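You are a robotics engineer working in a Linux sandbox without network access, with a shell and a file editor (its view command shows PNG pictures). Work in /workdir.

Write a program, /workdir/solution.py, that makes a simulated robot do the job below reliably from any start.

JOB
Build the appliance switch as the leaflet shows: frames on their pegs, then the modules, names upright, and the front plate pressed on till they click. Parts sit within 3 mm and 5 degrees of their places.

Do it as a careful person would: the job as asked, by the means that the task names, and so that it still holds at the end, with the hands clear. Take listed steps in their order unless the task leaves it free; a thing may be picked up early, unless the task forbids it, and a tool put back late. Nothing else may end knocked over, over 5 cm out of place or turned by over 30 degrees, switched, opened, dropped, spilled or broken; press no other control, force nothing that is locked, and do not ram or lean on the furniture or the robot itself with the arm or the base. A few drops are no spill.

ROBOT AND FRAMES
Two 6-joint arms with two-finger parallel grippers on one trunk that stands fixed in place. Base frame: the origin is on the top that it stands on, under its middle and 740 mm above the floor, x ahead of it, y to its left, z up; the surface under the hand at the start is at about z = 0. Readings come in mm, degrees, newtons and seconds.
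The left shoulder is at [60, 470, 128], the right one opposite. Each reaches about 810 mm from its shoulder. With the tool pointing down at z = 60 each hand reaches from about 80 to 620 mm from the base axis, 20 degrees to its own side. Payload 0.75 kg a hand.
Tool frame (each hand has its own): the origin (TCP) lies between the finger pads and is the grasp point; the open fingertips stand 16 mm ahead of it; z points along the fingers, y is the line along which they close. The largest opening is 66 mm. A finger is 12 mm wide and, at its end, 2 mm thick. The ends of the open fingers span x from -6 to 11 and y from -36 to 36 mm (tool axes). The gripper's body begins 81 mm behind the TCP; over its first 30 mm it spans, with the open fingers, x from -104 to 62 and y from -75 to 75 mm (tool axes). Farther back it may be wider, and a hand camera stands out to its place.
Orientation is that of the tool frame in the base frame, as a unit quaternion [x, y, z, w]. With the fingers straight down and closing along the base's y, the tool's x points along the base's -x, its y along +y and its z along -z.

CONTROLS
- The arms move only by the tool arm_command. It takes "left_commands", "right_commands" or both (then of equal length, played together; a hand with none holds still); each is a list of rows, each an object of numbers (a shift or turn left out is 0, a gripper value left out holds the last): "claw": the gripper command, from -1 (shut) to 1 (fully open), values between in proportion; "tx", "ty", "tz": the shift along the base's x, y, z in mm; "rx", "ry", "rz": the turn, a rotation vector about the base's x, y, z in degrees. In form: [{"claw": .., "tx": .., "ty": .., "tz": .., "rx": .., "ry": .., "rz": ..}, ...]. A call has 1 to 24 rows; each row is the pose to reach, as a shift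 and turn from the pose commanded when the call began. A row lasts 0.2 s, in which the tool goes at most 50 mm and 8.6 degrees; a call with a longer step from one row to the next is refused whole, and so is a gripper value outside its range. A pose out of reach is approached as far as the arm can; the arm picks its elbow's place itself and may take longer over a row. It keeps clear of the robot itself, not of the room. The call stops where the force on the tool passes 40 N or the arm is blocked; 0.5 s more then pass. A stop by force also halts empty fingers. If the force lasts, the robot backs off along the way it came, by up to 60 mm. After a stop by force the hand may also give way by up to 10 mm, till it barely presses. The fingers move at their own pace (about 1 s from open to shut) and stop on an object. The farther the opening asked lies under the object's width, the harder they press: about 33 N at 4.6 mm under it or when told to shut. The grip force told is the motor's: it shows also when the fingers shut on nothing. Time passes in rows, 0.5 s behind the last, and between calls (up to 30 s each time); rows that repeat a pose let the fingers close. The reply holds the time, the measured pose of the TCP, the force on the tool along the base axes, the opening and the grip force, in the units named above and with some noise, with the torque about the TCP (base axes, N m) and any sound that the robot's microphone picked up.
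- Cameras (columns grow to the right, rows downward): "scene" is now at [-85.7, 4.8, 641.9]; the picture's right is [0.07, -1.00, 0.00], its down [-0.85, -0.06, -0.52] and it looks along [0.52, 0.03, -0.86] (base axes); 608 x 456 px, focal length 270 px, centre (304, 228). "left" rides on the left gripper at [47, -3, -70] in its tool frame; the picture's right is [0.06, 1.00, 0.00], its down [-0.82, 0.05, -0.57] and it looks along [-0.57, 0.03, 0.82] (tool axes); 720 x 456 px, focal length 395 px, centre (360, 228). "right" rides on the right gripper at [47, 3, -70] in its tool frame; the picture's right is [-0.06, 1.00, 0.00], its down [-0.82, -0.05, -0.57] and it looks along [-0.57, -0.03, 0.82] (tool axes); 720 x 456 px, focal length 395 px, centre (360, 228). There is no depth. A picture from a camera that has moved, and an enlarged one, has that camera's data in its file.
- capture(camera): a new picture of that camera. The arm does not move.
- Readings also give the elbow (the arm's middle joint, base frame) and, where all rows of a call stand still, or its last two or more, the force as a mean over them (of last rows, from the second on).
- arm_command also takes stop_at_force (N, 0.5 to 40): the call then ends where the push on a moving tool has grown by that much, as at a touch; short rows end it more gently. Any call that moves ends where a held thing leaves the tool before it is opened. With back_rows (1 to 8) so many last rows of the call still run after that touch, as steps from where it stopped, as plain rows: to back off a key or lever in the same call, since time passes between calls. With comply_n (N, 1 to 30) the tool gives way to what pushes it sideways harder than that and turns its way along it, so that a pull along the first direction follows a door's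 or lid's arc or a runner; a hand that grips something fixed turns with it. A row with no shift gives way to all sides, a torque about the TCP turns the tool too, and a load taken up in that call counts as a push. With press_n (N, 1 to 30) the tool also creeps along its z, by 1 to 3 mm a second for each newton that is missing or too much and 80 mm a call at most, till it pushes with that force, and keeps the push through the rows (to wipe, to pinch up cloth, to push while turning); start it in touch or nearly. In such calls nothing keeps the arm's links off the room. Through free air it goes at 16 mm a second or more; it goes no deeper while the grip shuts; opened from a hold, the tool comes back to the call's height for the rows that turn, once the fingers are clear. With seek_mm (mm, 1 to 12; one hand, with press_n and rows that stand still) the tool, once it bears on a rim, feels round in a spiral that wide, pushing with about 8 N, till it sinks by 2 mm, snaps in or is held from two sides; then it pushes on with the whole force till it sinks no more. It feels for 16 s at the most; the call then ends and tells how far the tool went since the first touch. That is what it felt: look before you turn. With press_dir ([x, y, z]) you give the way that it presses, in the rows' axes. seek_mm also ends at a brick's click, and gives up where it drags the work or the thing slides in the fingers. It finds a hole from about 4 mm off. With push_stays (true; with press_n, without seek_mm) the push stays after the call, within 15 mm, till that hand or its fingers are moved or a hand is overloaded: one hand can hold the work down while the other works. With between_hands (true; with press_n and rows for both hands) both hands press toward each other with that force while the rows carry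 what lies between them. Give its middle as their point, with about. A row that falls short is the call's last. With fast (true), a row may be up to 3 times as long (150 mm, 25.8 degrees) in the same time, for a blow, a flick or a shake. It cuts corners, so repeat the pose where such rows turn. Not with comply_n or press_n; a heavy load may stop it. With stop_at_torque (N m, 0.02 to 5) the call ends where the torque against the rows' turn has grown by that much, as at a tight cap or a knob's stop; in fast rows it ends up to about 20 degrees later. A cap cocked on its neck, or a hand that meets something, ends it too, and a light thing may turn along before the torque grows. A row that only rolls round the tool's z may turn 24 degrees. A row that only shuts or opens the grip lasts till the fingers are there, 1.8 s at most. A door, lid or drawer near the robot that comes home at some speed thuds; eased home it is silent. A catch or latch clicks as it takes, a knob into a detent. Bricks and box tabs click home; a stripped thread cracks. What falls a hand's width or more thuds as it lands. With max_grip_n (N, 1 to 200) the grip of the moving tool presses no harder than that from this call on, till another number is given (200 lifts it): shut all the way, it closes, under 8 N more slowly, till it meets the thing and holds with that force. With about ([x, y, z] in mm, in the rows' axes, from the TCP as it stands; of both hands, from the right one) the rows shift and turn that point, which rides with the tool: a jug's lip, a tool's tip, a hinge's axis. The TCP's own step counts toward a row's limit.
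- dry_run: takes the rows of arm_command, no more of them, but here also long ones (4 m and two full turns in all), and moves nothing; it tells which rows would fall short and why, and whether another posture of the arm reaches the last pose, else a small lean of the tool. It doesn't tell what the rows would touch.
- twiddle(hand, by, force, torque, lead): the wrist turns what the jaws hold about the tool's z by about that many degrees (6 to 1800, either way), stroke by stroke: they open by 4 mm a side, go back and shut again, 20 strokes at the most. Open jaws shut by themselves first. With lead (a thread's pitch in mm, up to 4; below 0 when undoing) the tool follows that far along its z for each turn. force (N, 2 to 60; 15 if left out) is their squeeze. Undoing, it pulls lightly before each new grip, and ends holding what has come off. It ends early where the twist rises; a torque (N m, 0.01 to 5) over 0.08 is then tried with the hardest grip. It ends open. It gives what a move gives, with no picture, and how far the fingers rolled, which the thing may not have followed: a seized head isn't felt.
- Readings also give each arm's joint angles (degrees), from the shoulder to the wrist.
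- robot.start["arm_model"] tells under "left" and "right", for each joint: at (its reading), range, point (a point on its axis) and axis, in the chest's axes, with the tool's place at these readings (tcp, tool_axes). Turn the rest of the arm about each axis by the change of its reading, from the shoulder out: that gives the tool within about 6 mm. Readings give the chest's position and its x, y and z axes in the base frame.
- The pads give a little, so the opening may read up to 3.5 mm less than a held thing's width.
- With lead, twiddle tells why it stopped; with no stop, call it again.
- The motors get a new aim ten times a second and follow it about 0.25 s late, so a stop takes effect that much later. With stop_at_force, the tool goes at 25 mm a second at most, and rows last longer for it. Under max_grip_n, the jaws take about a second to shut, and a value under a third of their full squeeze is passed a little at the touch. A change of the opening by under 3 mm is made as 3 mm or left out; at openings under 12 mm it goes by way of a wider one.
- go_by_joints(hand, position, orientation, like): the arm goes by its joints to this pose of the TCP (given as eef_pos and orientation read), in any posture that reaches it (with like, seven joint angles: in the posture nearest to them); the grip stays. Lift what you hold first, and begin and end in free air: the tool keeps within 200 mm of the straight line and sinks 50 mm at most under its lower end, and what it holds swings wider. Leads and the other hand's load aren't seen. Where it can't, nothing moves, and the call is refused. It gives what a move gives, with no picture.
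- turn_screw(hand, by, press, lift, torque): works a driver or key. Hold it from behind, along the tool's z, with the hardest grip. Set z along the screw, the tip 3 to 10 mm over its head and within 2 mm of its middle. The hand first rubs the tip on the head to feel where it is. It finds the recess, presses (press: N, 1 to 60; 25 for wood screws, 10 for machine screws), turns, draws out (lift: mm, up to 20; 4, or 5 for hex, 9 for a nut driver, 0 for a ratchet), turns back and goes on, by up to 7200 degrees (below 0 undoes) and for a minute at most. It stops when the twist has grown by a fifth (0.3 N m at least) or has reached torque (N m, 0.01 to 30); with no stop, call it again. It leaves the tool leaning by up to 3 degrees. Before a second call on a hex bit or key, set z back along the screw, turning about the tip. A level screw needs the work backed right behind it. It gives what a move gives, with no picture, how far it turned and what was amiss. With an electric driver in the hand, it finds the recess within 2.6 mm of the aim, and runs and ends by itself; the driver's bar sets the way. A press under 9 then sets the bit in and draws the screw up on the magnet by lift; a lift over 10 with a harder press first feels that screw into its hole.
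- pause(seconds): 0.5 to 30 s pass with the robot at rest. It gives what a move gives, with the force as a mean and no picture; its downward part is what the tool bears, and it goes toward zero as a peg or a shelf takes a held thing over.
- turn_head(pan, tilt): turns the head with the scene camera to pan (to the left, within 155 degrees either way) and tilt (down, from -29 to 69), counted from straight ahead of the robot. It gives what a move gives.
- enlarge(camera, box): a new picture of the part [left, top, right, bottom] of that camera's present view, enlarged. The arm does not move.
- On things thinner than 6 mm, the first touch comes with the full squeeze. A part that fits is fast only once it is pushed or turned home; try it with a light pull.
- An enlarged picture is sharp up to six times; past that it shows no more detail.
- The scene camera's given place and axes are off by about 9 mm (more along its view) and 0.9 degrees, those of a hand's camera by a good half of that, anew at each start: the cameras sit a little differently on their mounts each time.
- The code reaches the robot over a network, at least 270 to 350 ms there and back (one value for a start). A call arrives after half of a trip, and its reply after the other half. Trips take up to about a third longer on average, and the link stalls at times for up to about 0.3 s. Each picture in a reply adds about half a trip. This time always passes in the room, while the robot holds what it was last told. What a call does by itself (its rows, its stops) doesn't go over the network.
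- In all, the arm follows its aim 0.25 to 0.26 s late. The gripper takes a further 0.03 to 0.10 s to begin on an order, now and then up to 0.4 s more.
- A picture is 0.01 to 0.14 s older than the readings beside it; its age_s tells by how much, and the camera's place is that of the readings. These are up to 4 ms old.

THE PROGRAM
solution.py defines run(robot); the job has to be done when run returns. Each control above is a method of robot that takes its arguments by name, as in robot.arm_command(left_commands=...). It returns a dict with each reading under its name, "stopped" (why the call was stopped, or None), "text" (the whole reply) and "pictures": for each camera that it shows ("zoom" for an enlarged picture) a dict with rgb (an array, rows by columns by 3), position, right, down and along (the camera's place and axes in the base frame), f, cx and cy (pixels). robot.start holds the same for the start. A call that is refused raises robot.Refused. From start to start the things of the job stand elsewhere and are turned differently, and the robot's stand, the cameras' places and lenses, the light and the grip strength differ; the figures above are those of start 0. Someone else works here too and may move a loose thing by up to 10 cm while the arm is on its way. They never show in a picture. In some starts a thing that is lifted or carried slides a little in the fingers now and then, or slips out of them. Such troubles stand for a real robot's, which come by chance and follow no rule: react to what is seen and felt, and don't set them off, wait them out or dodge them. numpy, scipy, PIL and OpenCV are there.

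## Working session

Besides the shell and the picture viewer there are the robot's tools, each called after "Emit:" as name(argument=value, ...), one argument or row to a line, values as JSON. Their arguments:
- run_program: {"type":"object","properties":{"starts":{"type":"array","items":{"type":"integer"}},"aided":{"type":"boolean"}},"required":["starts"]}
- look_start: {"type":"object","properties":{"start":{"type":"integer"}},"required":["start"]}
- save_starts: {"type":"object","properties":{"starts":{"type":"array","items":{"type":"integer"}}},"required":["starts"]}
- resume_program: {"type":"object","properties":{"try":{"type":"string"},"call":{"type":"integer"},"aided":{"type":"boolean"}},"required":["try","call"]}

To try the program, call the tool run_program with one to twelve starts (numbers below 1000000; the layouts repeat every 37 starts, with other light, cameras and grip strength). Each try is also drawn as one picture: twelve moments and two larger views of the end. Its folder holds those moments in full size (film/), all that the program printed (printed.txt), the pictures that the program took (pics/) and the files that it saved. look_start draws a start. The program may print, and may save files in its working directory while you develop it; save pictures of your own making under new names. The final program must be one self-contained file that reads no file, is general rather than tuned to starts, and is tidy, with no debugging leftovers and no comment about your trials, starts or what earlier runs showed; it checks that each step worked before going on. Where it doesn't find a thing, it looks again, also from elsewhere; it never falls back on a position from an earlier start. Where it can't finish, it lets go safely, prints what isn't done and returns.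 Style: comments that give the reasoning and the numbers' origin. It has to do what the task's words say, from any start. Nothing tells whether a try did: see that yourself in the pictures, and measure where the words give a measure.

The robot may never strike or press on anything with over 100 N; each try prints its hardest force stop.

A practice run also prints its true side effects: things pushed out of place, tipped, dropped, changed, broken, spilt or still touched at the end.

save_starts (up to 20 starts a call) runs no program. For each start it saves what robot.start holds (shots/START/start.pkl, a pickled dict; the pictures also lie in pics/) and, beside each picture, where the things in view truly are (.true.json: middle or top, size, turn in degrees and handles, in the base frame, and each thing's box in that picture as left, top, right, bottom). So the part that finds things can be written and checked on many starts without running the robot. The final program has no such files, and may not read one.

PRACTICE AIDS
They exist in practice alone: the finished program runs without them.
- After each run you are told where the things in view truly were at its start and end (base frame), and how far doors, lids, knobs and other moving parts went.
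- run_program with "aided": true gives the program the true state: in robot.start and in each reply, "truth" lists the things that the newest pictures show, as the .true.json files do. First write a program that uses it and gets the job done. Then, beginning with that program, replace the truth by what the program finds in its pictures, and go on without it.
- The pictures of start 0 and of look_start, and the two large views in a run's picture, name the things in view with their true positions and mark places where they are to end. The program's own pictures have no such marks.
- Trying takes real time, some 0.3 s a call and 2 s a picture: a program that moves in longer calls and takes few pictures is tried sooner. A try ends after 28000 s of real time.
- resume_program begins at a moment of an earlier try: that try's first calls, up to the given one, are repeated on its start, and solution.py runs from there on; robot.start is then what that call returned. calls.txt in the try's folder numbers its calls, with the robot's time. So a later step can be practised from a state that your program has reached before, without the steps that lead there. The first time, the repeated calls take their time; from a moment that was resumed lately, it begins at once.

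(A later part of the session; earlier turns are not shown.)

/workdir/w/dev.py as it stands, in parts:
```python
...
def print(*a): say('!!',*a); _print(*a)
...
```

View /workdir/w/a.png

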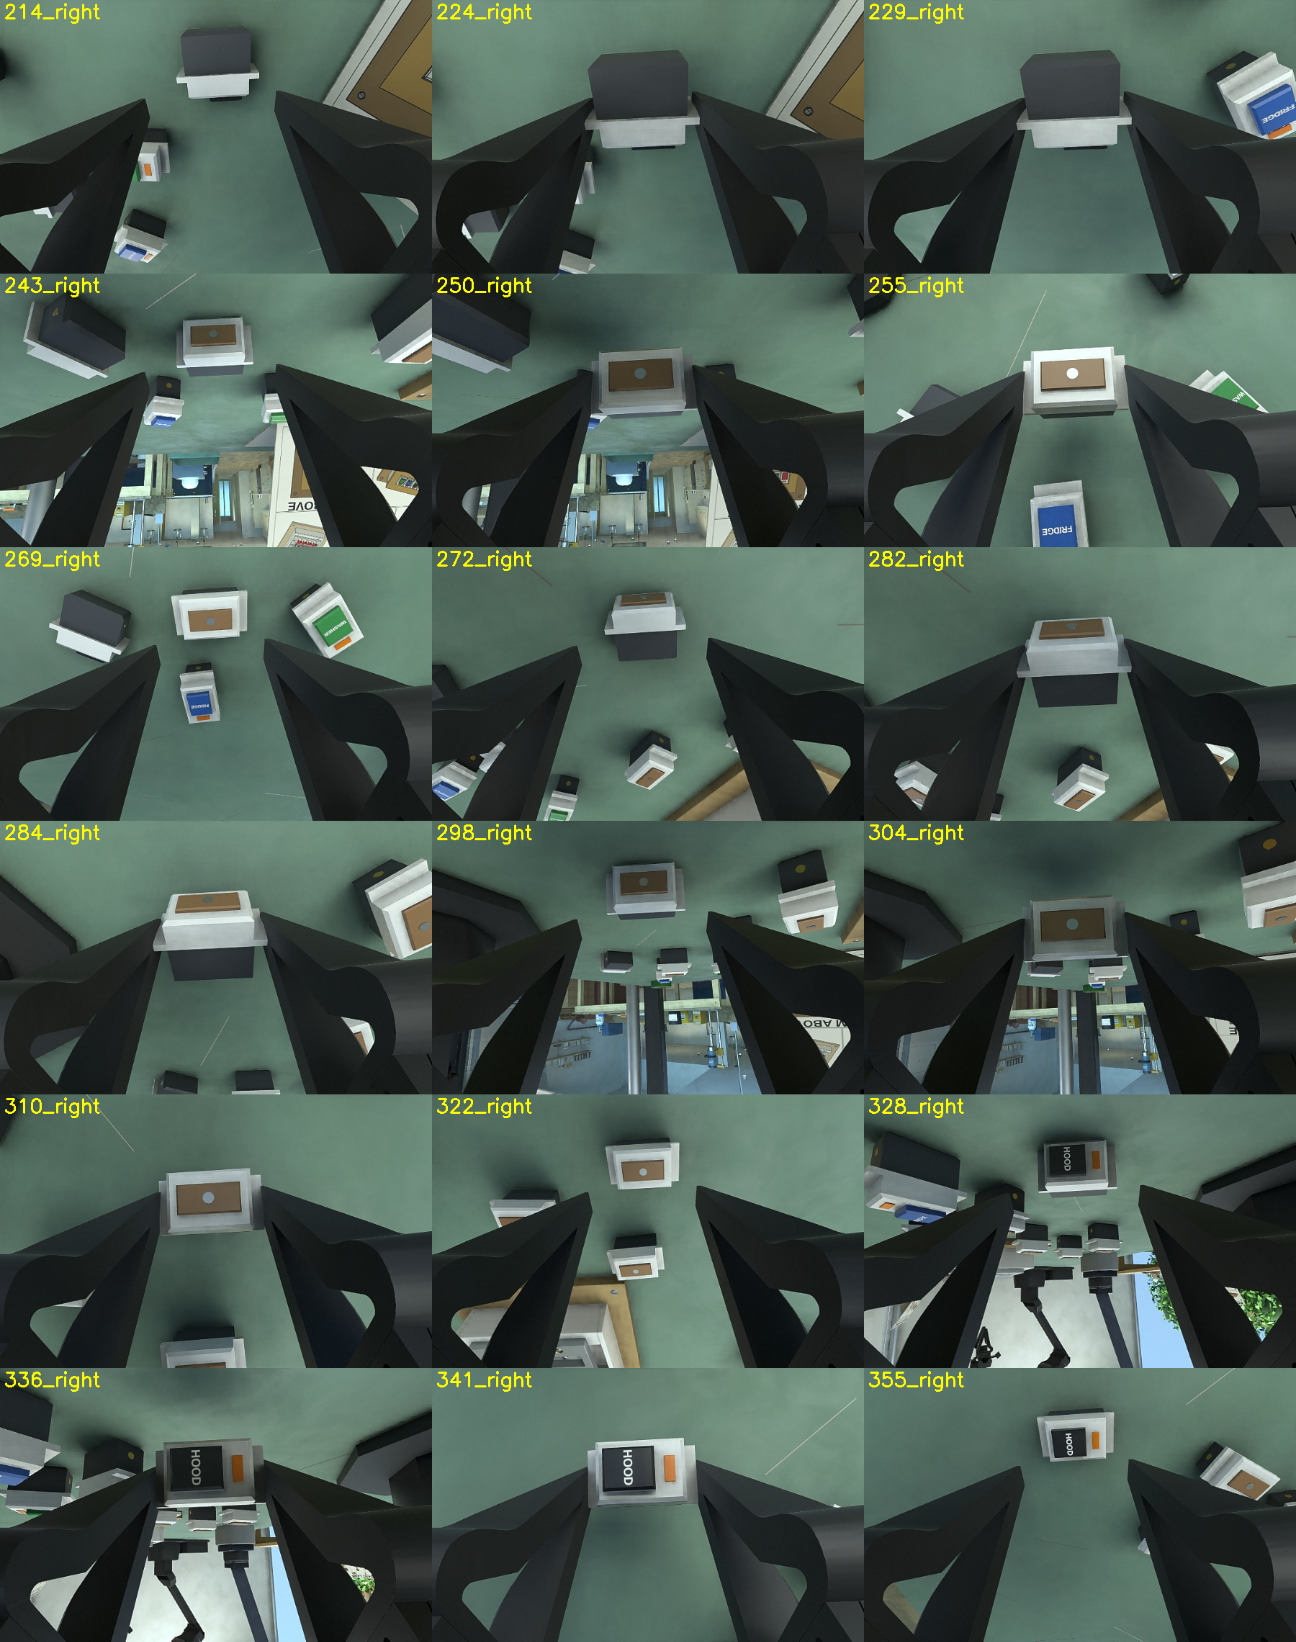

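```bash
cd /workdir; python3 - <<'E'
import cv2,glob,numpy as np
ims=[]
for f in ['runs/042_start125/pics/225_left.png','runs/042_start125/pics/045_left.png','runs/042_start126/pics/045_left.png','runs/042_start130/pics/045_left.png']:
    try:
        im=cv2.imread(f); ims.append(cv2.resize(im[::-1,::-1],None,fx=1.25,fy=1.25,interpolation=cv2.INTER_CUBIC))
    except Exception as e: print(f,e)
while len(ims)%2: ims.append(ims[0]*0)
cv2.imwrite('w/a.png',np.vstack([np.hstack(ims[i:i+2]) for i in range(0,len(ims),2)]))
E
ls runs/00[1-3]*/pics | grep -i zoom | head
```

```text
ls: cannot access 'runs/00[1-3]*/pics': No such file or directory
```

View /workdir/w/a.png

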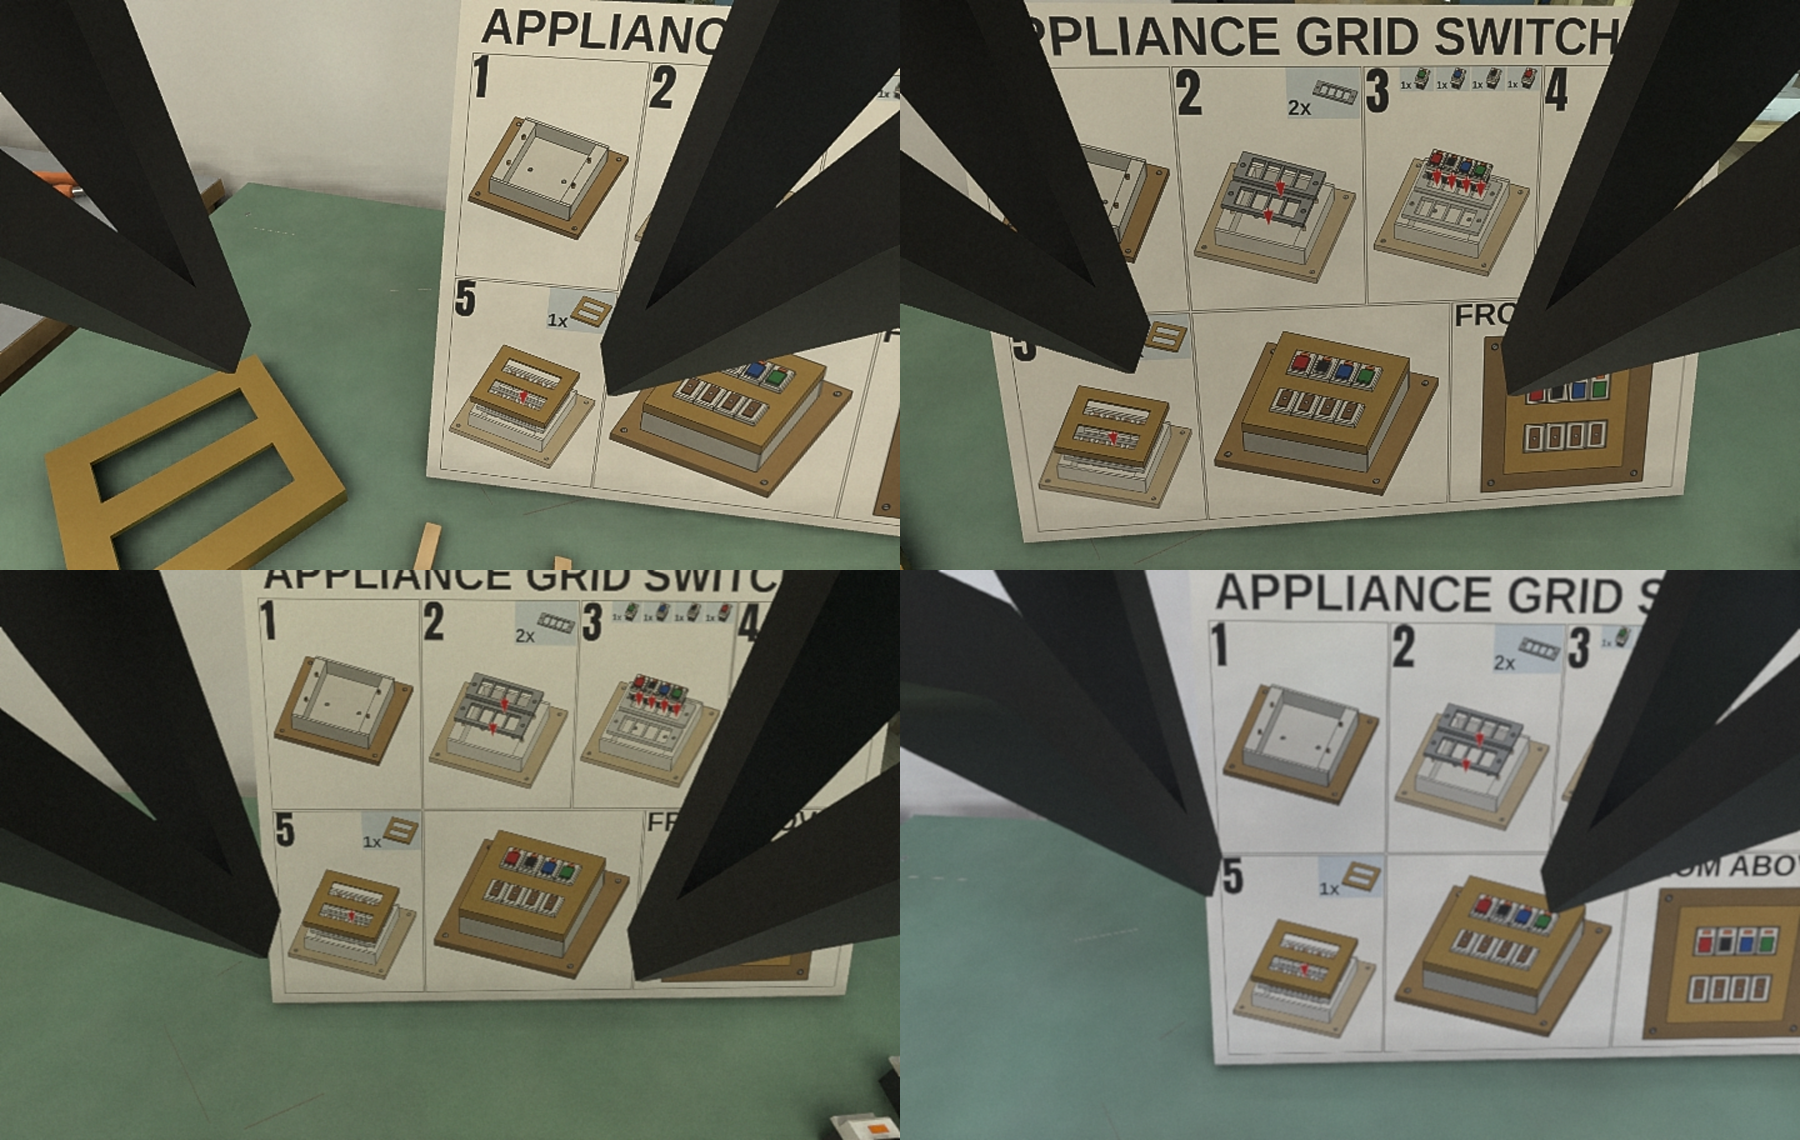

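```bash
cd /workdir; ls src; wc -l src/*.py solution.py; cat src/h_job.py
```

```text
a_geom.py
b_shapes.py
c_vision.py
c_wfind.py
d_arm.py
e_motion.py
f_scene.py
g_plan.py
h_job.py
    87 src/a_geom.py
   166 src/b_shapes.py
   264 src/c_vision.py
   198 src/c_wfind.py
   105 src/d_arm.py
   227 src/e_motion.py
   340 src/f_scene.py
   144 src/g_plan.py
   433 src/h_job.py
  1924 solution.py
  3888 total


# ---------------------------------------------------------------------------------------------
# The job. Each pass of the main loop does one thing for the first slot that isn't done, and any
# trouble leads back to that loop with empty hands.
# ---------------------------------------------------------------------------------------------

# Aims (mm) for further tries at a place, in case the pictures are a little off.
DITHER = [(0, 0), (0, 0), (1.1, 0), (-1.1, 0), (0, 1.1), (0, -1.1)]
# Heights (mm) above its seat at which a part may stop: on the pegs, the heads or its own catches.
LIFTS = {"frame": (0, 8), "plate": (0, 4, 9), "module": (0, 7, 14)}
FIRM = 28.0         # N that click most modules home; one that needs more is gripped anew first
HARDEST = 37.0      # N by the reading; the robot stops and backs off at 40
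ROUNDS, PASSES = 3, 8   # a slot takes up to 5 passes if all goes well, and 3 more for each slip
KNOCKS = 3          # after so many force stops the job is left: something unseen is in the way


def height(arm, T):
    """How far the fingertips are above where tool pose T has them."""
    return (apply(arm.T, TIP) - apply(T, TIP))[2]


def lower(arm, T, floor):
    """Goes down toward T to a height or a standstill, in 4 mm steps that press with under 10 N."""
    stalls = 0
    while height(arm, T) > floor and stalls < 2:
        before = height(arm, T)
        arm.follow(arm.line(arm.T, shifted(T, Z * (before - 4)), 2), touching=True)
        stalls = stalls + 1 if height(arm, T) > before - 1 else 0
        status(arm, "down", T)  #DEV
    return height(arm, T)


def press(arm, T, hardest, floor=-np.inf):
    """Pushes down till a click or a height, harder each time that nothing gives.

    The arm is soft sideways, so under load it drifts and would wedge a module in its window; a
    side force of up to a quarter of the push steers against that.
    """
    force, aside = 8.0, np.zeros(3)
    while not arm.clicked and force <= hardest and height(arm, T) > floor:
        before = height(arm, T)
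        arm.push(aside - force * Z, arm.reading_for(shifted(T, Z * before)))
        status(arm, "%d N" % force, T)  #DEV
        if arm.force > HARDEST:
            break
        aside -= (apply(arm.T, TIP) - apply(T, TIP)) * (0.8, 0.8, 0)
        aside *= min(1, force / 4 / (norm(aside) + 1e-6))
        if height(arm, T) > before - 2:
            force += 4 if arm.force < HARDEST - 5 else 2


class Job(Planner):
    def __init__(self, robot):
        super().__init__(robot)
        self.hold = None        # the hold in use
        self.part = None        # the part in the fingers, if any
        self.held = None        # that part's pose in the tool's axes
        self.surveys = self.knocks = 0
        self.dropped = False    # whether a part has ever got away from the fingers

    def forget_clicks(self):
        self.left.clicked = self.right.clicked = False

    @property
    def load(self):
        return moved(SHAPES[self.part.kind], self.held)

    def look_at_held(self):
        """Sees how the part sits in the fingers now; it may slide and tip between them."""
        arm, shape = self.hold.arm, SHAPES[self.part.kind]
        picture, T, things = arm.look(), arm.T, self.things()
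        prior = belief((4, 1.5, 4, 2, 8, 3), T[:3, :3])
        match = refine(picture, shape, T @ self.held, prior, things)
        if match.score < 0.65:
            guesses = [T @ pose(TIP + Z * slide, rot(Y * tip)) @ pose(-TIP) @ self.held
                       for slide in (0, 4) for tip in (-12, 0, 12)]
            match = max(match, search(picture, shape, guesses, 6, prior, things),
                        key=lambda match: match.score)
        note("held", shape, match)  #DEV
        say("   held", round(match.score, 2), gap(inv(T) @ match.T, self.held))  #DEV
        if match.score > 0.42:
            self.held = inv(T) @ match.T
        elif not self.gripping():   # in the hand's shade a white part may well not show
            raise Trouble("the %s is not in the fingers" % self.part.kind)
        picture.blockers += moved(shape, T @ self.held)
        return picture

    def entry(self):
        """How far above its seat the held part first meets something: a frame its pegs, a module
        the frame, and the fingertips that reach through the plate the modules' heads."""
        if self.part.family == "plate":
            tips = apply(inv(self.held), [TIP - 5 * X, TIP + 5 * X])
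            return FRAME_TOP + HEAD - tips[:, 2].min()
        return PEG if self.part.family == "frame" else BODY

    def sight_assembly(self, picture, slot, last=None):
        """The box's pose as this picture has it, and as judged by the slot's row alone, since
        a frame has 0.9 mm of play on its pegs, as much as a module may miss its window by."""
        shape, cover = self.assembly(slot), moved(slot.solids, self.box if last is None else last)
        if last is None:
            match = search(picture, shape, [self.box], 9, belief((4, 4, 3, 0.7, 0.7, 0.7)), cover)
        else:
            match = refine(picture, shape, last, belief((1.5, 1.5, 1, 0.4, 0.4, 0.4)), cover)
        note("box", shape, match)  #DEV
        say("   box", round(match.score, 2), match.points, gap(match.T, self.box))  #DEV
        if match.score < 0.3:
            if last is None:
                self.box_seen = False
                raise Trouble("the box is not seen from over the %s's place" % slot.name)
            match.T = last
        if slot.frame is None:
            return match.T, match.T
        row = [solid for other in self.slots if slot.frame in (other, other.frame)
               and other is not slot for solid in other.solids]
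        fine = refine(picture, row, match.T, belief((0.7, 0.7, 0.3, 0.2, 0.2, 0.5)),
                      moved(BOX, match.T) + cover, reaches=(4, 3, 2.5, 2))
        note("row", row, fine)  #DEV
        say("   row", round(fine.score, 2), fine.points, gap(fine.T, match.T))  #DEV
        return match.T, fine.T

    def close_on(self, T):
        """Brings the open fingers along their own line to tool pose T, and shuts them."""
        arm, grip = self.hold.arm, self.hold.grip
        arm.move(T @ pose((0, 0, -16)), 1.5, 15, tries=3)
        arm.move(T, 1.0, 5, tries=3, touching=True)
        status(arm, "at grasp", T)  #DEV
        if arm.off(T) > 3.5:
            raise Trouble("the fingers do not get round the part")
        arm.open_to(0)
        status(arm, "shut", T)  #DEV
        if not self.gripping():
            width = arm.opening
            arm.open_to(grip.wide)      # what they have caught may be wider than `grip.loose`
            raise Trouble("the fingers shut to %.0f mm, not %.0f" % (width, grip.width))

    def gripping(self):
        """The pads give, so the opening reads up to 3.5 mm less than the part's width."""
        return -4.5 < self.hold.arm.opening - self.hold.grip.width < 2

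    def let_go(self):
        """Takes the load off, opens a little and draws the fingers back along their own line."""
        arm = self.hold.arm
        self.part = None
        arm.push(0 * Z, arm.q)
        T = arm.T
        if arm.opening > 5:
            arm.open_to(max(arm.opening, self.hold.grip.loose))
        arm.move(T @ pose((0, 0, -14)), 4, 5, tries=1, touching=True)
        arm.move(T @ BACK, 8, tries=1)

    def take(self, hold, part):
        """Picks a part up, unless a close look shows that it isn't as planned for."""
        arm, shape = self.use(hold.arm), SHAPES[part.kind]
        part.failed.append(hold)
        self.travel(arm, part.T @ hold.tool @ BACK, opening=hold.grip.wide)
        picture, things = arm.look(), self.things(part)
        match = search(picture, shape, [part.T], 16, belief((8, 8, 4, 2, 2, 5)), things)
        # A poor fit means that the part was moved, or lies otherwise than it seemed from afar.
        if match.score < SURE + 0.1 and part.T[2, 3] < BOX_TOP:
            kind, other = recognise(picture, part.family, footprint(part.T), things)
            say("   anew", kind, round(other.score, 2), round(match.score, 2))  #DEV
            if other.score > max(match.score + 0.08, SURE):
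                part.kind, part.T = kind, other.T
                return False
        note("part", shape, match)  #DEV
        change = gap(match.T, part.T)
        say("   part", round(match.score, 2), match.points, change)  #DEV
        if match.score < 0.48:
            self.loose = []
            raise Trouble("the %s is no longer where it was" % part.kind)
        planned = part.kind, self.pick_cost(hold, part, things)
        # Most of the change is the arm's own error hereabouts, which the neighbours share.
        for other in self.loose:
            if norm((other.T - match.T)[:3, 3]) < 110 and norm(change[:3]) < 15:
                other.T = shifted(other.T, change[:3])
        part.T = match.T
        if part.family == "module" and part.upright:
            kind, T = identify(picture, part.T)
            if kind == "module":
                if part.kind == "module":
                    raise Trouble("a module's face is not made out")
            elif kind != part.kind or angle(T[:3, 0], part.T[:3, 0]) > 90:
                part.kind, part.T, part.failed = kind, T, []
                say("   it is", kind)  #DEV
                return False
        if norm(change[3:]) > 12 or self.pick_cost(hold, part, self.things(part)) > planned[1] + 5:
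            part.failed.pop()
            return False
        self.hold, T = hold, part.T @ hold.tool
        self.close_on(T)
        self.loose.remove(part)
        self.part, self.held = part, inv(hold.tool)
        arm.move(shifted(T, Z * 10), 4, 5, tries=1, touching=True)
        arm.move(shifted(T, Z * 28), 6, 12, tries=1)
        self.look_at_held()
        return True

    def set_down(self, place):
        """Stands the held part on the bench, feeling its way down for the last 9 mm."""
        arm, part = self.hold.arm, self.part
        self.travel(arm, shifted(place @ inv(self.held), Z * 25), self.load)
        self.look_at_held()
        T = place @ inv(self.held)
        arm.move(shifted(T, Z * 9), 2, 8, tries=2)
        if lower(arm, T, -12) > 9:
            arm.move(shifted(T, Z * 30), 6, 8, tries=1, touching=True)
            self.bare[np.linalg.norm(GRID - place[:2, 3], axis=-1) < 60] = 0
            raise Trouble("something lies where the %s was to be set down" % part.kind)
        part.T, part.failed, part.moves = arm.T @ self.held, [], part.moves + 1
        self.loose.append(part)
        self.let_go()

    def insert(self, slot, goal):
        """Lines the held part up over its slot by pictures, and lowers it; where it meets a rim
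        it is lifted and lined up again."""
        arm, part, entry = self.hold.arm, self.part, self.entry()
        sabotage(self, slot, goal)  #DEV
        local = inv(self.box) @ goal
        self.forget_clicks()
        self.travel(arm, shifted(goal @ inv(self.held), Z * (entry + 28)), self.load, 2)
        box, row = self.sight_assembly(self.look_at_held(), slot)
        for aside in DITHER:
            arm.move(shifted(row @ local @ inv(self.held), Z * (entry + 4)), 1.2, 8, tries=3)
            box, row = self.sight_assembly(self.look_at_held(), slot, box)
            T, entry = row @ pose((*aside, 0)) @ local @ inv(self.held), self.entry()
            arm.move(shifted(T, Z * (entry + 2)), 0.6, 3, tries=6)
            status(arm, "aligned", T)  #DEV
            if part.family == "plate":
                break
            floor = entry - 5 if part.family == "module" else 1.5
            if lower(arm, T, floor) > floor:
                press(arm, T, 12, floor)
            if height(arm, T) < floor + 1:
                break
            arm.follow([shifted(T, Z * (entry + 4))], touching=True)
        else:
            raise Trouble("the %s does not go in" % slot.name)
        slot.filled, self.part = True, None
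        if part.family == "module":
            press(arm, T, FIRM, -4)
        self.let_go()
        self.inspect(arm, slot, box)

    def inspect(self, arm, slot, box=None):
        """Measures how a slot's part sits. One that is off its place counts as loose again."""
        picture, shape = arm.look(), SHAPES[slot.kind]
        slot.home = slot.kind != "frame" and (self.left.clicked or self.right.clicked)
        box, row = self.sight_assembly(picture, slot, box)
        lifts = (0,) if slot.home else LIFTS[family_of(slot.kind)]
        match = search(picture, shape, [shifted(row @ slot.nominal, Z * lift) for lift in lifts], 6,
                       belief((3, 3, 4, 3, 3, 3)), moved(self.assembly(slot), box))
        note("placed", shape, match)  #DEV
        off = gap(inv(row) @ match.T, slot.nominal)
        say("   placed", round(match.score, 2), match.points, off, slot.home)  #DEV
        # A module may lean in its window. A plate that has caught on the modules' heads leans by up
        # to 8 degrees; it is hard to get hold of there, so it is first shoved toward its place.
        aside, tilt = (5, 15) if slot.frame else (6, 10) if len(slot.tried) < 9 else (2.5, 4)
        seen = match.score > 0.4
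        in_line = seen and norm(off[:2]) < aside and norm(off[3:]) < tilt
        if slot.kind == "frame":
            slot.home = in_line and off[2] < 2 and norm(off[3:]) < 2.5
        elif not slot.home and slot.presses > 3 and in_line and off[2] < 1.2:
            print("%s: it sits flush after the hardest presses, but no click was heard" % slot.name)
            slot.home = True
        if slot.home:
            slot.local = slot.nominal
        elif slot.kind != "frame" and in_line:
            slot.local = inv(row) @ match.T
        elif slot.frame is not None and not seen and len(slot.tried) < 2:
            slot.local = shifted(slot.nominal, Z * 8)   # where a module rests before its click
        else:
            slot.clear()
            self.dropped = True
            if seen:
                self.loose.append(Part(slot.kind, match.T))
            raise Trouble("the %s does not sit right" % slot.name)
        return row

    def shove(self, slot, row, T):
        """Pushes the plate in where its outline stands out most, if it does, so that it drops
        round the modules. At tool pose T the shut fingers touch the middle of the seated plate."""
        arm, options = self.hold.arm, []
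        for side in (X, -X, Y, -Y):
            for along in (0, -45, 45):
                point = 73 * side + along * np.cross(Z, side)       # the plate is 146 mm square
                off = apply(slot.local, point) - point
                # A push off a side's middle turns the plate, which only a turned plate is to get.
                options.append((off @ side - abs(along) / 60, side, point, off))
        proud, side, point, off = max(options, key=rating)
        if proud < 1:
            return False
        # The tips go 6 mm below the edge. There the fingers reach out 6.5 mm along x and 3.5 mm
        # along y; they aim 0.5 mm farther, as the modules stop the plate once it has dropped.
        out = row[:3, :3] @ side
        end = shifted(T, row[:3, :3] @ (point + side * (6, 3, 0)) + Z * (off[2] - 6))
        start = shifted(end, out * (off @ side + 8))
        self.travel(arm, shifted(start, Z * 30))
        arm.move(start, 1.5, 8)
        for beyond in range(5):     # the soft arm lags under load; 4 mm make less than 10 N
            arm.follow(arm.line(arm.T, shifted(end, -out * beyond), 2), touching=True)
            if (apply(arm.T, TIP) - apply(end, TIP)) @ out < 0.3:
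                break
        status(arm, "shoved %s" % point, end)  #DEV
        arm.move(start, 3, 5, tries=1, touching=True)
        arm.move(shifted(start, Z * 40), 6, tries=1)
        return True

    def push_home(self, slot):
        """Checks a part that is in its slot and presses it: the plate with shut fingers on its
        middle bar, a module by the ends of its head, so that its rocker isn't touched."""
        grip = SHUT if slot.kind == "plate" else FITTING[family_of(slot.kind)][0]
        holds = self.fitting_holds(slot, [grip])
        if not holds:
            raise Trouble("no arm reaches the %s" % slot.name)
        _, hold, goal = min(holds, key=lambda option: option[0] + 4 * sum(
            option[1].resembles(other) for other in slot.tried))
        slot.tried.append(hold)
        arm, tool = self.use(hold.arm), inv(self.box @ slot.nominal) @ goal @ hold.tool
        self.travel(arm, self.box @ slot.local @ tool @ BACK, opening=grip.wide, within=2)
        row = self.inspect(arm, slot)
        if slot.home:
            return
        self.hold, T = hold, row @ slot.nominal @ tool
        if slot.kind == "plate":
            arm.open_to(0)
            # On its catches a plate lies up to 3 mm high; a higher one rests on a module's head.
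            if slot.local[2, 3] > 3.5 and self.shove(slot, row, T):
                return
            arm.move(shifted(T, Z * (slot.local[2, 3] + 6)), 1.2, 8)
            lower(arm, T, -3)
        else:
            # Its height is the least sure, so the tips come in high and slide down to the flange.
            self.close_on(shifted(row @ slot.local @ tool, Z * 1.5))
        slot.presses += 1
        press(arm, T, FIRM + 8 * slot.presses, -4)
        self.let_go()
        arm.open_to(grip.wide)
        self.inspect(arm, slot)

    def advance(self, slot):
        """Does the next thing for a slot."""
        if not self.box_seen:
            # A box that a dropped part covers isn't found anew; each step sights it in any case.
            self.box_seen = self.box is not None
            return self.find_box()
        if slot.filled:
            return self.push_home(slot)
        # What lies on the box has to go first; a module of unknown kind may turn out to be the one.
        family = family_of(slot.kind)
        parts = [part for part in self.loose if part.family == family]
        parts = ([part for part in parts if part.T[2, 3] > BOX_TOP]
                 or [part for part in parts if part.kind == slot.kind]
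                 or [part for part in parts if part.kind == "module"])
        # Nothing more is fitted while a dropped part may lie unseen in the way.
        if not parts or self.dropped and self.missing(family):
            self.surveys += 1
            return self.survey(self.surveys - 1)
        part = min(parts, key=lambda part: (len(part.failed), not part.upright,
                                            norm((part.T - self.box)[:2, 3])))
        direct = self.plan_fitting(part, slot) if part.kind in (slot.kind, "module") else None
        shift = None if direct and direct[0] < 5 else self.plan_shifting(part, slot)
        say(slot.name, ":", part.kind, part.T[:3, 3], "direct", direct and (round(direct[0], 1), direct[1].arm.name, direct[1].flip, direct[1].lean), "shift", shift and (round(shift[0], 1), shift[1].arm.name, shift[1].grip.width, shift[1].flip, shift[1].lean, shift[2][:2, 3], round(heading(shift[2][:3, 0]))), "call", len(TRACE), "shot", len(SHOTS))  #DEV
        # Each setting down is a further risk, and counts the more the oftener it has been done.
        if direct and (not shift or direct[0] < shift[0] + 3 + 3 * part.moves):
            if self.take(direct[1], part):
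                self.insert(slot, direct[2])
        elif not shift:
            self.loose = []
            raise Trouble("no hold was found for the %s" % part.kind)
        elif self.take(shift[1], part):
            self.set_down(shift[2])

    def recover(self, slot):
        """Empties the hand. After trouble with a load things aren't as listed, so the list goes."""
        if self.part is None:
            return self.let_go()
        self.hold.arm.open_to(0)
        if self.gripping():
            plan = self.plan_shifting(self.part, slot, self.hold)
            self.set_down(plan[2] if plan else self.part.T)
            self.loose = []
        else:
            self.loose, self.dropped = [], True
            self.let_go()

    def attempt(self, step, slot):
        """Runs a step with empty hands, and tells whether it went without trouble."""
        try:
            if self.hold is not None:
                self.recover(slot)
                self.hold = None
            step(slot)
            self.hold = None
            return True
        except Trouble as trouble:
            print("%s: %s" % (slot.name, trouble))
            self.knocks += isinstance(trouble, Knock) and not slot.filled
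            return False

    def withdraw(self, _slot):
        for arm in self.arms:
            self.park(arm)

    def build(self):
        """Frames, modules, plate. Within each stage the order is free, so a slot that gives trouble
        waits for the next round, when what lay in its part's way may be gone."""
        if self.left.robot.start["t"] > 800:  #DEV
            for slot in self.slots[:10]: slot.filled = slot.home = True  #DEV
        for family in ("frame", "module", "plate"):
            if family == STOP: break  #DEV
            stage = [slot for slot in self.slots if family_of(slot.kind) == family]
            for slot in stage * ROUNDS:
                self.forget_clicks()
                for _ in range(PASSES):
                    if not slot.home and self.knocks < KNOCKS:
                        self.attempt(self.advance, slot)
            if not all(slot.home for slot in stage):
                break
        for _ in range(PASSES):
            if self.attempt(self.withdraw, stage[-1]):
                break


def run(robot):
    resumed(robot)  #DEV
    job = Job(robot)
    try:  #DEV
        job.build()  #DEV
    finally: dump(box=job.box, leaflet=job.leaflet)  #DEV
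    #FINAL job.build()
    missing = [slot.name for slot in job.slots if not slot.home]
    print("Not done: " + ", ".join(missing) if missing else "The switch is built.")
```

```bash
cd /workdir; cat src/f_scene.py; cat w/final.py; cat w/mk.sh; grep -n "STOP" -r src w/*.py w/*.sh | head
```

```text
# ---------------------------------------------------------------------------------------------
# The scene: where the box, the leaflet and the parts are, and ways round them.
# ---------------------------------------------------------------------------------------------

# The head's mast and the two arms' feet, as the scene camera shows them.
ROBOT = ([stud(-10, 0, 52, 0, 70, "black"), block(-40, 0, 65, 30, 70, 700, "black")]
         + [stud(60, 470 * side, r, 0, z, "black") for side in BOTH
            for r, z in ((112, 22), (62, 150))])
# The robot keeps a hand, by its readings, out of this space round each foot (mapped with dry_run).
GUARD = [stud(60, 470 * side, 118, 0, 88, "black", 6) for side in BOTH]
TABLE = [block(300, 0, 900, 900, -50, 0, "bench")]

# Bench points (x, y) to look at and the hand's lean for each. A view shows a strip 600 mm wide and
# 130 mm deep in front of the fingers, and the hand stays short of and above the leaflet.
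SURVEY = [(x, y, lean) for y in (-250, 130, 420)
          for x, lean in ((110, 10), (230, 10), (350, 0), (470, -15))]
# Each further survey looks from elsewhere: its views are shifted (mm) and turned (degrees).
ELSEWHERE = ((0, 0, 0), (-50, -110, 12), (25, 90, -12))
# Close views of the box: the camera's distance, the hand's turn and its lean.
BOX_VIEWS = ((230, 10, -5), (200, 70, -15), (220, 130, -12),
             (260, 40, 0), (230, 100, -5), (200, -10, -10))
# For each family: the turns of its plan view to try, how many places, and its half sizes.
HUNTS = {"plate": (np.arange(0, 90, 7.5), 3, (70, 70, 15)),
         "frame": (np.arange(0, 180, 10), 6, (66, 26, 10)),
         "module": ([0], 24, (25, 25, 25))}
SURE = 0.62     # true parts show over 0.7 of their outline, look-alikes under 0.6


def family_of(kind):
    return kind if kind in ("frame", "plate") else "module"


def views_of(pictures, family, place):
    """The pictures, first those that show most of a part at a place, and most from above."""
    corners = apply(place, np.mgrid[-1:2, -1:2, 1:2].reshape(3, -1).T * HUNTS[family][2])
    return sorted(pictures, reverse=True, key=lambda picture: (
        picture.shows(corners).mean() + 0.5 * unit(picture.eye - place[:3, 3])[2]))


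def confirmed(pictures, family, guesses, support):
    """(merit, picture, pose) of a part near the guesses; each picture that agrees adds up to 1.

    In one picture the box's own edges can pass for a part, but not at the same place in another.
    """
    plenty = 100 if family == "module" else 250     # outline points; fewer count for less

    def sight(picture, guesses, tries):
        match = search(picture, SHAPES[family], guesses, 12, belief((8,) * 6), support, tries)
        return match.score * min(match.points / plenty, 1) ** 0.5, picture, match.T

    views = views_of(pictures, family, guesses[0])
    best = sight(views[0], guesses, 2)
    if best[0] > 0.25:      # a fit from a wrong tilt finds only some of the edges
        tilted = [best[2] @ pose(R=rot(s * turn)) for turn in (12 * X, 6 * Y, 6 * Z) for s in BOTH]
        best = max(best, sight(views[0], tilted, 6), key=rating)
    sights, place = [best], best[2][:3, 3]
    for picture in views[1:] if best[0] > 0.45 else ():
        apart = min(angle(picture.eye - place, other.eye - place) for _, other, _ in sights)
        if apart > 12 and len(sights) < 4:
            sights.append(sight(picture, [best[2]], 2))
    good = sorted((entry for entry in sights if entry[0] > 0.45), key=rating, reverse=True)
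    totals = [(sum(merit for merit, _, other in good if norm((other - T)[:3, 3]) < 4), picture, T)
              for _, picture, T in good]
    return max(totals, key=rating, default=(0, None, None))


class Part:
    """A loose part at pose T. Its kind is "module" as long as its face hasn't been seen."""

    def __init__(self, kind, T):
        self.kind, self.T = kind, T
        self.family = family_of(kind)
        self.failed = []        # the holds that went wrong with it where it lies
        self.moves = 0          # how often it has been set down again

    @property
    def solids(self):
        return moved(SHAPES[self.kind], self.T)

    @property
    def upright(self):
        return angle(self.T[:3, 2], Z) < 30

    def covers(self, point):
        """Whether a point lies over the part, so that a second match there is an echo of it."""
        if self.family == "module":
            return room_at(point, self.solids) < 8
        return (np.abs(apply(inv(self.T), point))[:2] < HUNTS[self.family][2][:2]).all()


class Slot:
    """A part's place in the box's axes. `local` follows the part within its play."""

    def __init__(self, name, kind, place, frame=None):
        self.name, self.kind, self.frame = name, kind, frame
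        self.nominal = pose(place)
        self.clear()

    def clear(self):
        self.local = self.nominal
        self.filled = self.home = False
        self.tried = []         # the holds with which the hand has come to press its part
        self.presses = 0        # how often it has pressed

    @property
    def solids(self):
        return moved(SHAPES[self.kind], self.local) if self.filled else []

    def contains(self, kind, local):
        """Whether a part at a pose in the box's axes is this slot's and lies in it, home or not."""
        off = gap(local, self.nominal)
        turn = wrap(heading(local[:3, 0]), 360 if kind in SWITCHES else 180)
        return (kind == self.kind and norm(off[:2]) < 5 and off[2] < 18 and abs(turn) < 5
                and angle(local[:3, 2], Z) < 15)


def leaflet_steps():
    """The frames, the switches in the far row, the fuses in the near row, then the plate."""
    far, near = Slot("far frame", "frame", Y * ROW), Slot("near frame", "frame", -Y * ROW)
    windows = [(PITCH * (i - 1.5), 0, FRAME_TOP) for i in range(4)]
    switches = [Slot(kind + " switch", kind, at + Y * ROW, far)
                for kind, at in zip(SWITCHES, windows)]
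    fuses = [Slot("fuse %d" % i, "fuse", at - Y * ROW, near) for i, at in enumerate(windows, 1)]
    return [far, near] + switches + fuses + [Slot("front plate", "plate", (0, 0, 0))]


class Scene:
    def __init__(self, robot):
        self.arms = self.left, self.right = Arm(robot, "left"), Arm(robot, "right")
        self.slots = leaflet_steps()
        self.box, self.leaflet, self.bare = None, None, None
        self.box_seen = False   # whether the box was where expected when last looked at
        self.loose = []

    def assembly(self, but=None):
        """The box and what is on it, in the box's axes."""
        return BOX + [solid for slot in self.slots if slot is not but for solid in slot.solids]

    def fixed(self):
        return ROBOT + ([] if self.leaflet is None else moved(LEAFLET, self.leaflet))

    def things(self, but=None):
        """All that the fingers must not touch, the bench aside."""
        solids = self.fixed() + ([] if self.box is None else moved(self.assembly(), self.box))
        return solids + [solid for part in self.loose if part is not but for solid in part.solids]

    def travel(self, arm, T, load=(), within=4.0, opening=None):
        """Goes to T by the lowest way that is clear; `load` is a held shape in the tool's axes."""
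        if opening is not None and abs(arm.opening - opening) > 2:
            arm.open_to(opening)
        hand, solids, A = hand_balls(arm.opening, load), self.things() + TABLE + GUARD, arm.T
        ends = [(P[:3, 3], clearance(arm.balls(P, hand), solids) - 2) for P in (A, T)]

        def raised(P, height, pull):
            out = (P[:3, 3] - shoulder(arm.side)) * (1, 1, 0)
            inward = -unit(out) * np.clip(norm(out) - 250, 0, pull)
            return shifted(P, Z * (height - P[2, 3]) + inward)

        def lack(way):
            # 18 mm of room, as the hand trails by up to 10; less near ends that have less.
            worst = 0
            for P in (P for a, b in zip([A] + way, way) for P in arm.line(a, b, 20)):
                need = min([18] + [room + 0.3 * norm(P[:3, 3] - end) for end, room in ends])
                worst = max(worst, need - clearance(arm.balls(P, hand), solids),
                            10 * (joints_for(arm.side, P) is None))
                if worst >= least:
                    break
            return worst

        best, least = [T], np.inf
        ways = [[T]] + [[raised(P, max(A[2, 3], T[2, 3]) + rise, pull) for P in (A, T)] + [T]
                        for rise in (0, 25, 55, 100, 160) for pull in (0, 70, 150)]
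        for way in ways:
            if lack(way) < least:
                best, least = way, lack(way)
            if least == 0:
                break
        if least > 0: say("  travel lacks", round(least, 1))  #DEV
        if least > 14:
            raise Trouble("there is no clear way for the %s arm" % arm.name)
        for P in best[:-1]:
            arm.move(P, 8, tries=1)
        if not arm.move(T, within) and arm.off(T) > 8:
            raise Trouble("the %s arm does not get there" % arm.name)

    def park(self, arm):
        T = pose((230, -430 * arm.side, 230), attitude(0))
        if arm.off(T) > 20:
            self.travel(arm, T, within=10)

    def use(self, arm):
        """Gets the other arm out of the way."""
        self.park(self.left if arm is self.right else self.right)
        return arm

    def look_at(self, arm, target, distance, R, up=10.0):
        self.travel(self.use(arm), arm.view(target, distance, R, up), within=6, opening=66)
        return arm.look()

    def sight_box(self, picture):
        """The box in a picture, if it shows well; its near side faces the robot, give or take."""
        T = shifted(propose([picture], "box", np.arange(-130, -49, 8), [])[0][1], Z * BOX_TOP)
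        guesses = [T @ pose(R=rot(Z * turn)) for turn in (-6, 0, 6)]
        match = search(picture, self.assembly(), guesses, 20, belief((20, 20, 15, 5, 5, 5)))
        note("box", BOX, match)  #DEV
        return match if match.score > 0.55 and match.points > 150 else None

    def views_of_box(self, arm, centre, skip=0):
        """Close pictures of the box, one by one, from several sides and heights."""
        for distance, yaw, lean in np.roll(BOX_VIEWS, -skip, axis=0):
            view = centre[:3, 3], distance, attitude(yaw * arm.side, lean)
            if arm.strain(arm.view(*view)) < np.inf:
                yield self.look_at(arm, *view)

    def find_box(self):
        """Finds the box, then looks at it from several sides to learn each arm's errors."""
        for x, y in ((280, 20), (200, 100), (360, 100), (200, -80), (360, -80)):
            match = self.sight_box(self.look_at(self.left, (x, y, 0), 330, attitude(0), 15))
            if match:
                break
        else:
            raise Trouble("the box was not found")
        centre, sightings = match.T, []
        for arm in self.arms:
            seen = []
            for picture in self.views_of_box(arm, centre):
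                match = self.sight_box(picture)
                if match:
                    seen.append((arm, arm.q, match, picture.T))
                if len(seen) == 3:
                    break
            if not seen:
                raise Trouble("the %s camera does not make out the box" % arm.name)
            arm.learn_camera()
            sightings += seen
        self.box, self.box_seen = calibrate(self.arms, sightings, centre), True
        say("box", self.box[:3, 3], heading(self.box[:3, 0]), "n", len(sightings), self.left.error, self.right.error)  #DEV

    def survey(self, turn=0):
        """Looks over the whole bench and lists the loose parts anew."""
        dx, dy, yaw = ELSEWHERE[turn % len(ELSEWHERE)]
        pictures = []
        for x, y, lean in SURVEY:
            arm = self.right if y < 0 else self.left
            view = (x + dx, y + dy, 0), 320 / np.cos(np.radians(15 - lean)), attitude(yaw, lean), 20
            if arm.strain(arm.view(*view)) < np.inf:
                pictures.append(self.look_at(arm, *view))
        self.detect(pictures)
        missing = [family for family in HUNTS if self.missing(family)]
        if missing and turn > 0:
            for arm in self.arms:
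                pictures += islice(self.views_of_box(arm, self.box, turn - 1), 2)
            for family in missing:
                self.hunt_at_box(pictures, family)

    def detect(self, pictures):
        """Finds the leaflet, the loose parts and the bare bench in pictures from all over it."""
        self.loose = []
        if self.leaflet is None:
            score, place = propose(pictures, "leaflet", np.arange(-130, -49, 2), self.things())[0]
            say("leaflet", score, place[:2, 3], heading(place[:3, 0]))  #DEV
            if score < 0.6:
                raise Trouble("the leaflet was not found")
            self.leaflet = place
        for family in HUNTS:
            if self.missing(family):
                self.hunt(pictures, family, RESTS[:2])
        # What is still missing may have fallen, and then lies in some less common way.
        if self.missing("module"):
            self.hunt(pictures, "module", RESTS[2:])
        # Things may be set down where the bench shows bare, or will be once a module is gone.
        like = birds_eye(pictures, [mask(picture, []) for picture in pictures], "bench", 0)[0]
        for part in self.loose:
            like[np.linalg.norm(GRID - part.T[:2, 3], axis=-1) < 45] = part.family == "module"
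        bare = np.uint8(cv2.blur(like, (3, 3)) > 0.4)
        self.bare = cv2.distanceTransform(bare, cv2.DIST_L2, 3) * CELL

    def vacant(self, family):
        return [slot for slot in self.slots if family_of(slot.kind) == family and not slot.filled]

    def missing(self, family):
        return len(self.vacant(family)) > sum(part.family == family for part in self.loose)

    def hunt(self, pictures, family, rests):
        """Lists the parts of a family that lie on the bench."""
        yaws, count, _ = HUNTS[family]
        things, support, found = self.things(), moved(self.assembly(), self.box), []
        for score, place in propose(pictures, family, yaws, things, count):
            # A likely place gets a second chance in the next best picture.
            for picture in views_of(pictures, family, place)[:int(score > 0.4) + int(score > 0.6)]:
                kind, match = recognise(picture, family, place, things, rests)
                if match.score < SURE or match.points <= 25:
                    continue
                # The leaflet's drawings and the box's edges can look like parts that lie in them.
                part = Part(kind, match.T)
                if room_at(part.T[:3, 3], self.fixed()) > 8 and leeway(part.solids, support) > -20:
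                    found.append((match.score, part))
                if match.score > SURE + 0.1:
                    break
        self.enlist(found)

    def enlist(self, found):
        """Adds (score, part) finds to the loose parts; of several at one place, the best. A part
        that has fallen into its own slot is left there, to be checked and pressed home."""
        for _, part in sorted(found, key=rating, reverse=True):
            local = inv(self.box) @ part.T
            slot = next((slot for slot in self.slots if slot.contains(part.kind, local)), None)
            if slot is not None:
                if not slot.filled:
                    slot.filled, slot.local = True, pose((*slot.nominal[:2, 3], local[2, 3]))
                    say("  fell into", slot.name, local[:3, 3])  #DEV
            elif not any(other.covers(part.T[:3, 3]) for other in self.loose):
                self.loose.append(part)
                say("  found", part.kind, part.T[:3, 3], round(heading(part.T[:3, 0])), round(angle(part.T[:3, 2], Z)), round(_, 2))  #DEV

    def hunt_at_box(self, pictures, family):
        """Lists a part that lies on the box or leans on it, by trying its slots and every place."""
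        shape, support, found = SHAPES[family], moved(self.assembly(), self.box), []
        reach = 110 if family == "module" else 165
        spots = np.mgrid[-reach:reach + 1:22, -reach:reach + 1:22, 0:1].reshape(3, -1).T
        groups = [[shifted(self.box @ slot.nominal, Z * lift) for lift in (0, 8)]
                  for slot in self.vacant(family)]
        groups += [fallen(family, self.box[:3, 3] * (1, 1, 0) + spot, support) for spot in spots]
        for guesses in groups:
            merit, picture, T = confirmed(pictures, family, guesses, support)
            if merit > 1: say("  box hunt", round(merit, 2), T[:3, 3], round(heading(T[:3, 0])), round(angle(T[:3, 2], Z)), round(leeway(moved(shape, T), support), 1))  #DEV
            # A match that is sunk into the assembly is one on what is built in.
            if merit <= 1 or leeway(moved(shape, T), support) < -6:
                continue
            # A white module's outline is also found in the white box, so its colours must show.
            kind, T = identify(picture, T) if family == "module" else (family, T)
            if any(slot.kind == kind for slot in self.vacant(family)):
                found.append((merit, Part(kind, T)))
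            elif shows_body(picture, T, support):
                found.append((merit, Part("module", T)))
        for entry in sorted(found, key=rating, reverse=True):
            if self.missing(family):
                self.enlist([entry])
import glob,ast
src=''.join(open(f).read() for f in sorted(glob.glob('/workdir/src/[a-y]_*.py')))
out=[l.replace('#FINAL ','') for l in src.split('\n') if '#DEV' not in l]
s='\n'.join(out).rstrip('\n')+'\n'; ast.parse(s); open('/workdir/solution.py','w').write(s)
#!/bin/bash
# usage: mk.sh experiment.py  -> solution.py = src + dev helpers + experiment
cd /workdir; cat src/[a-y]_*.py w/dev.py "$@" > solution.py
src/h_job.py:411:            if family == STOP: break  #DEV
w/dev.py:25:STOP=None
w/explib.py:22:        if s.r['stopped']: print('STOP',s.r['stopped'])
w/x_dropframe.py:1:STOP="red switch"; DONE=set()
w/x_dropmod.py:1:STOP="plate"; DONE=set(); ROUNDS,PASSES=1,10
```

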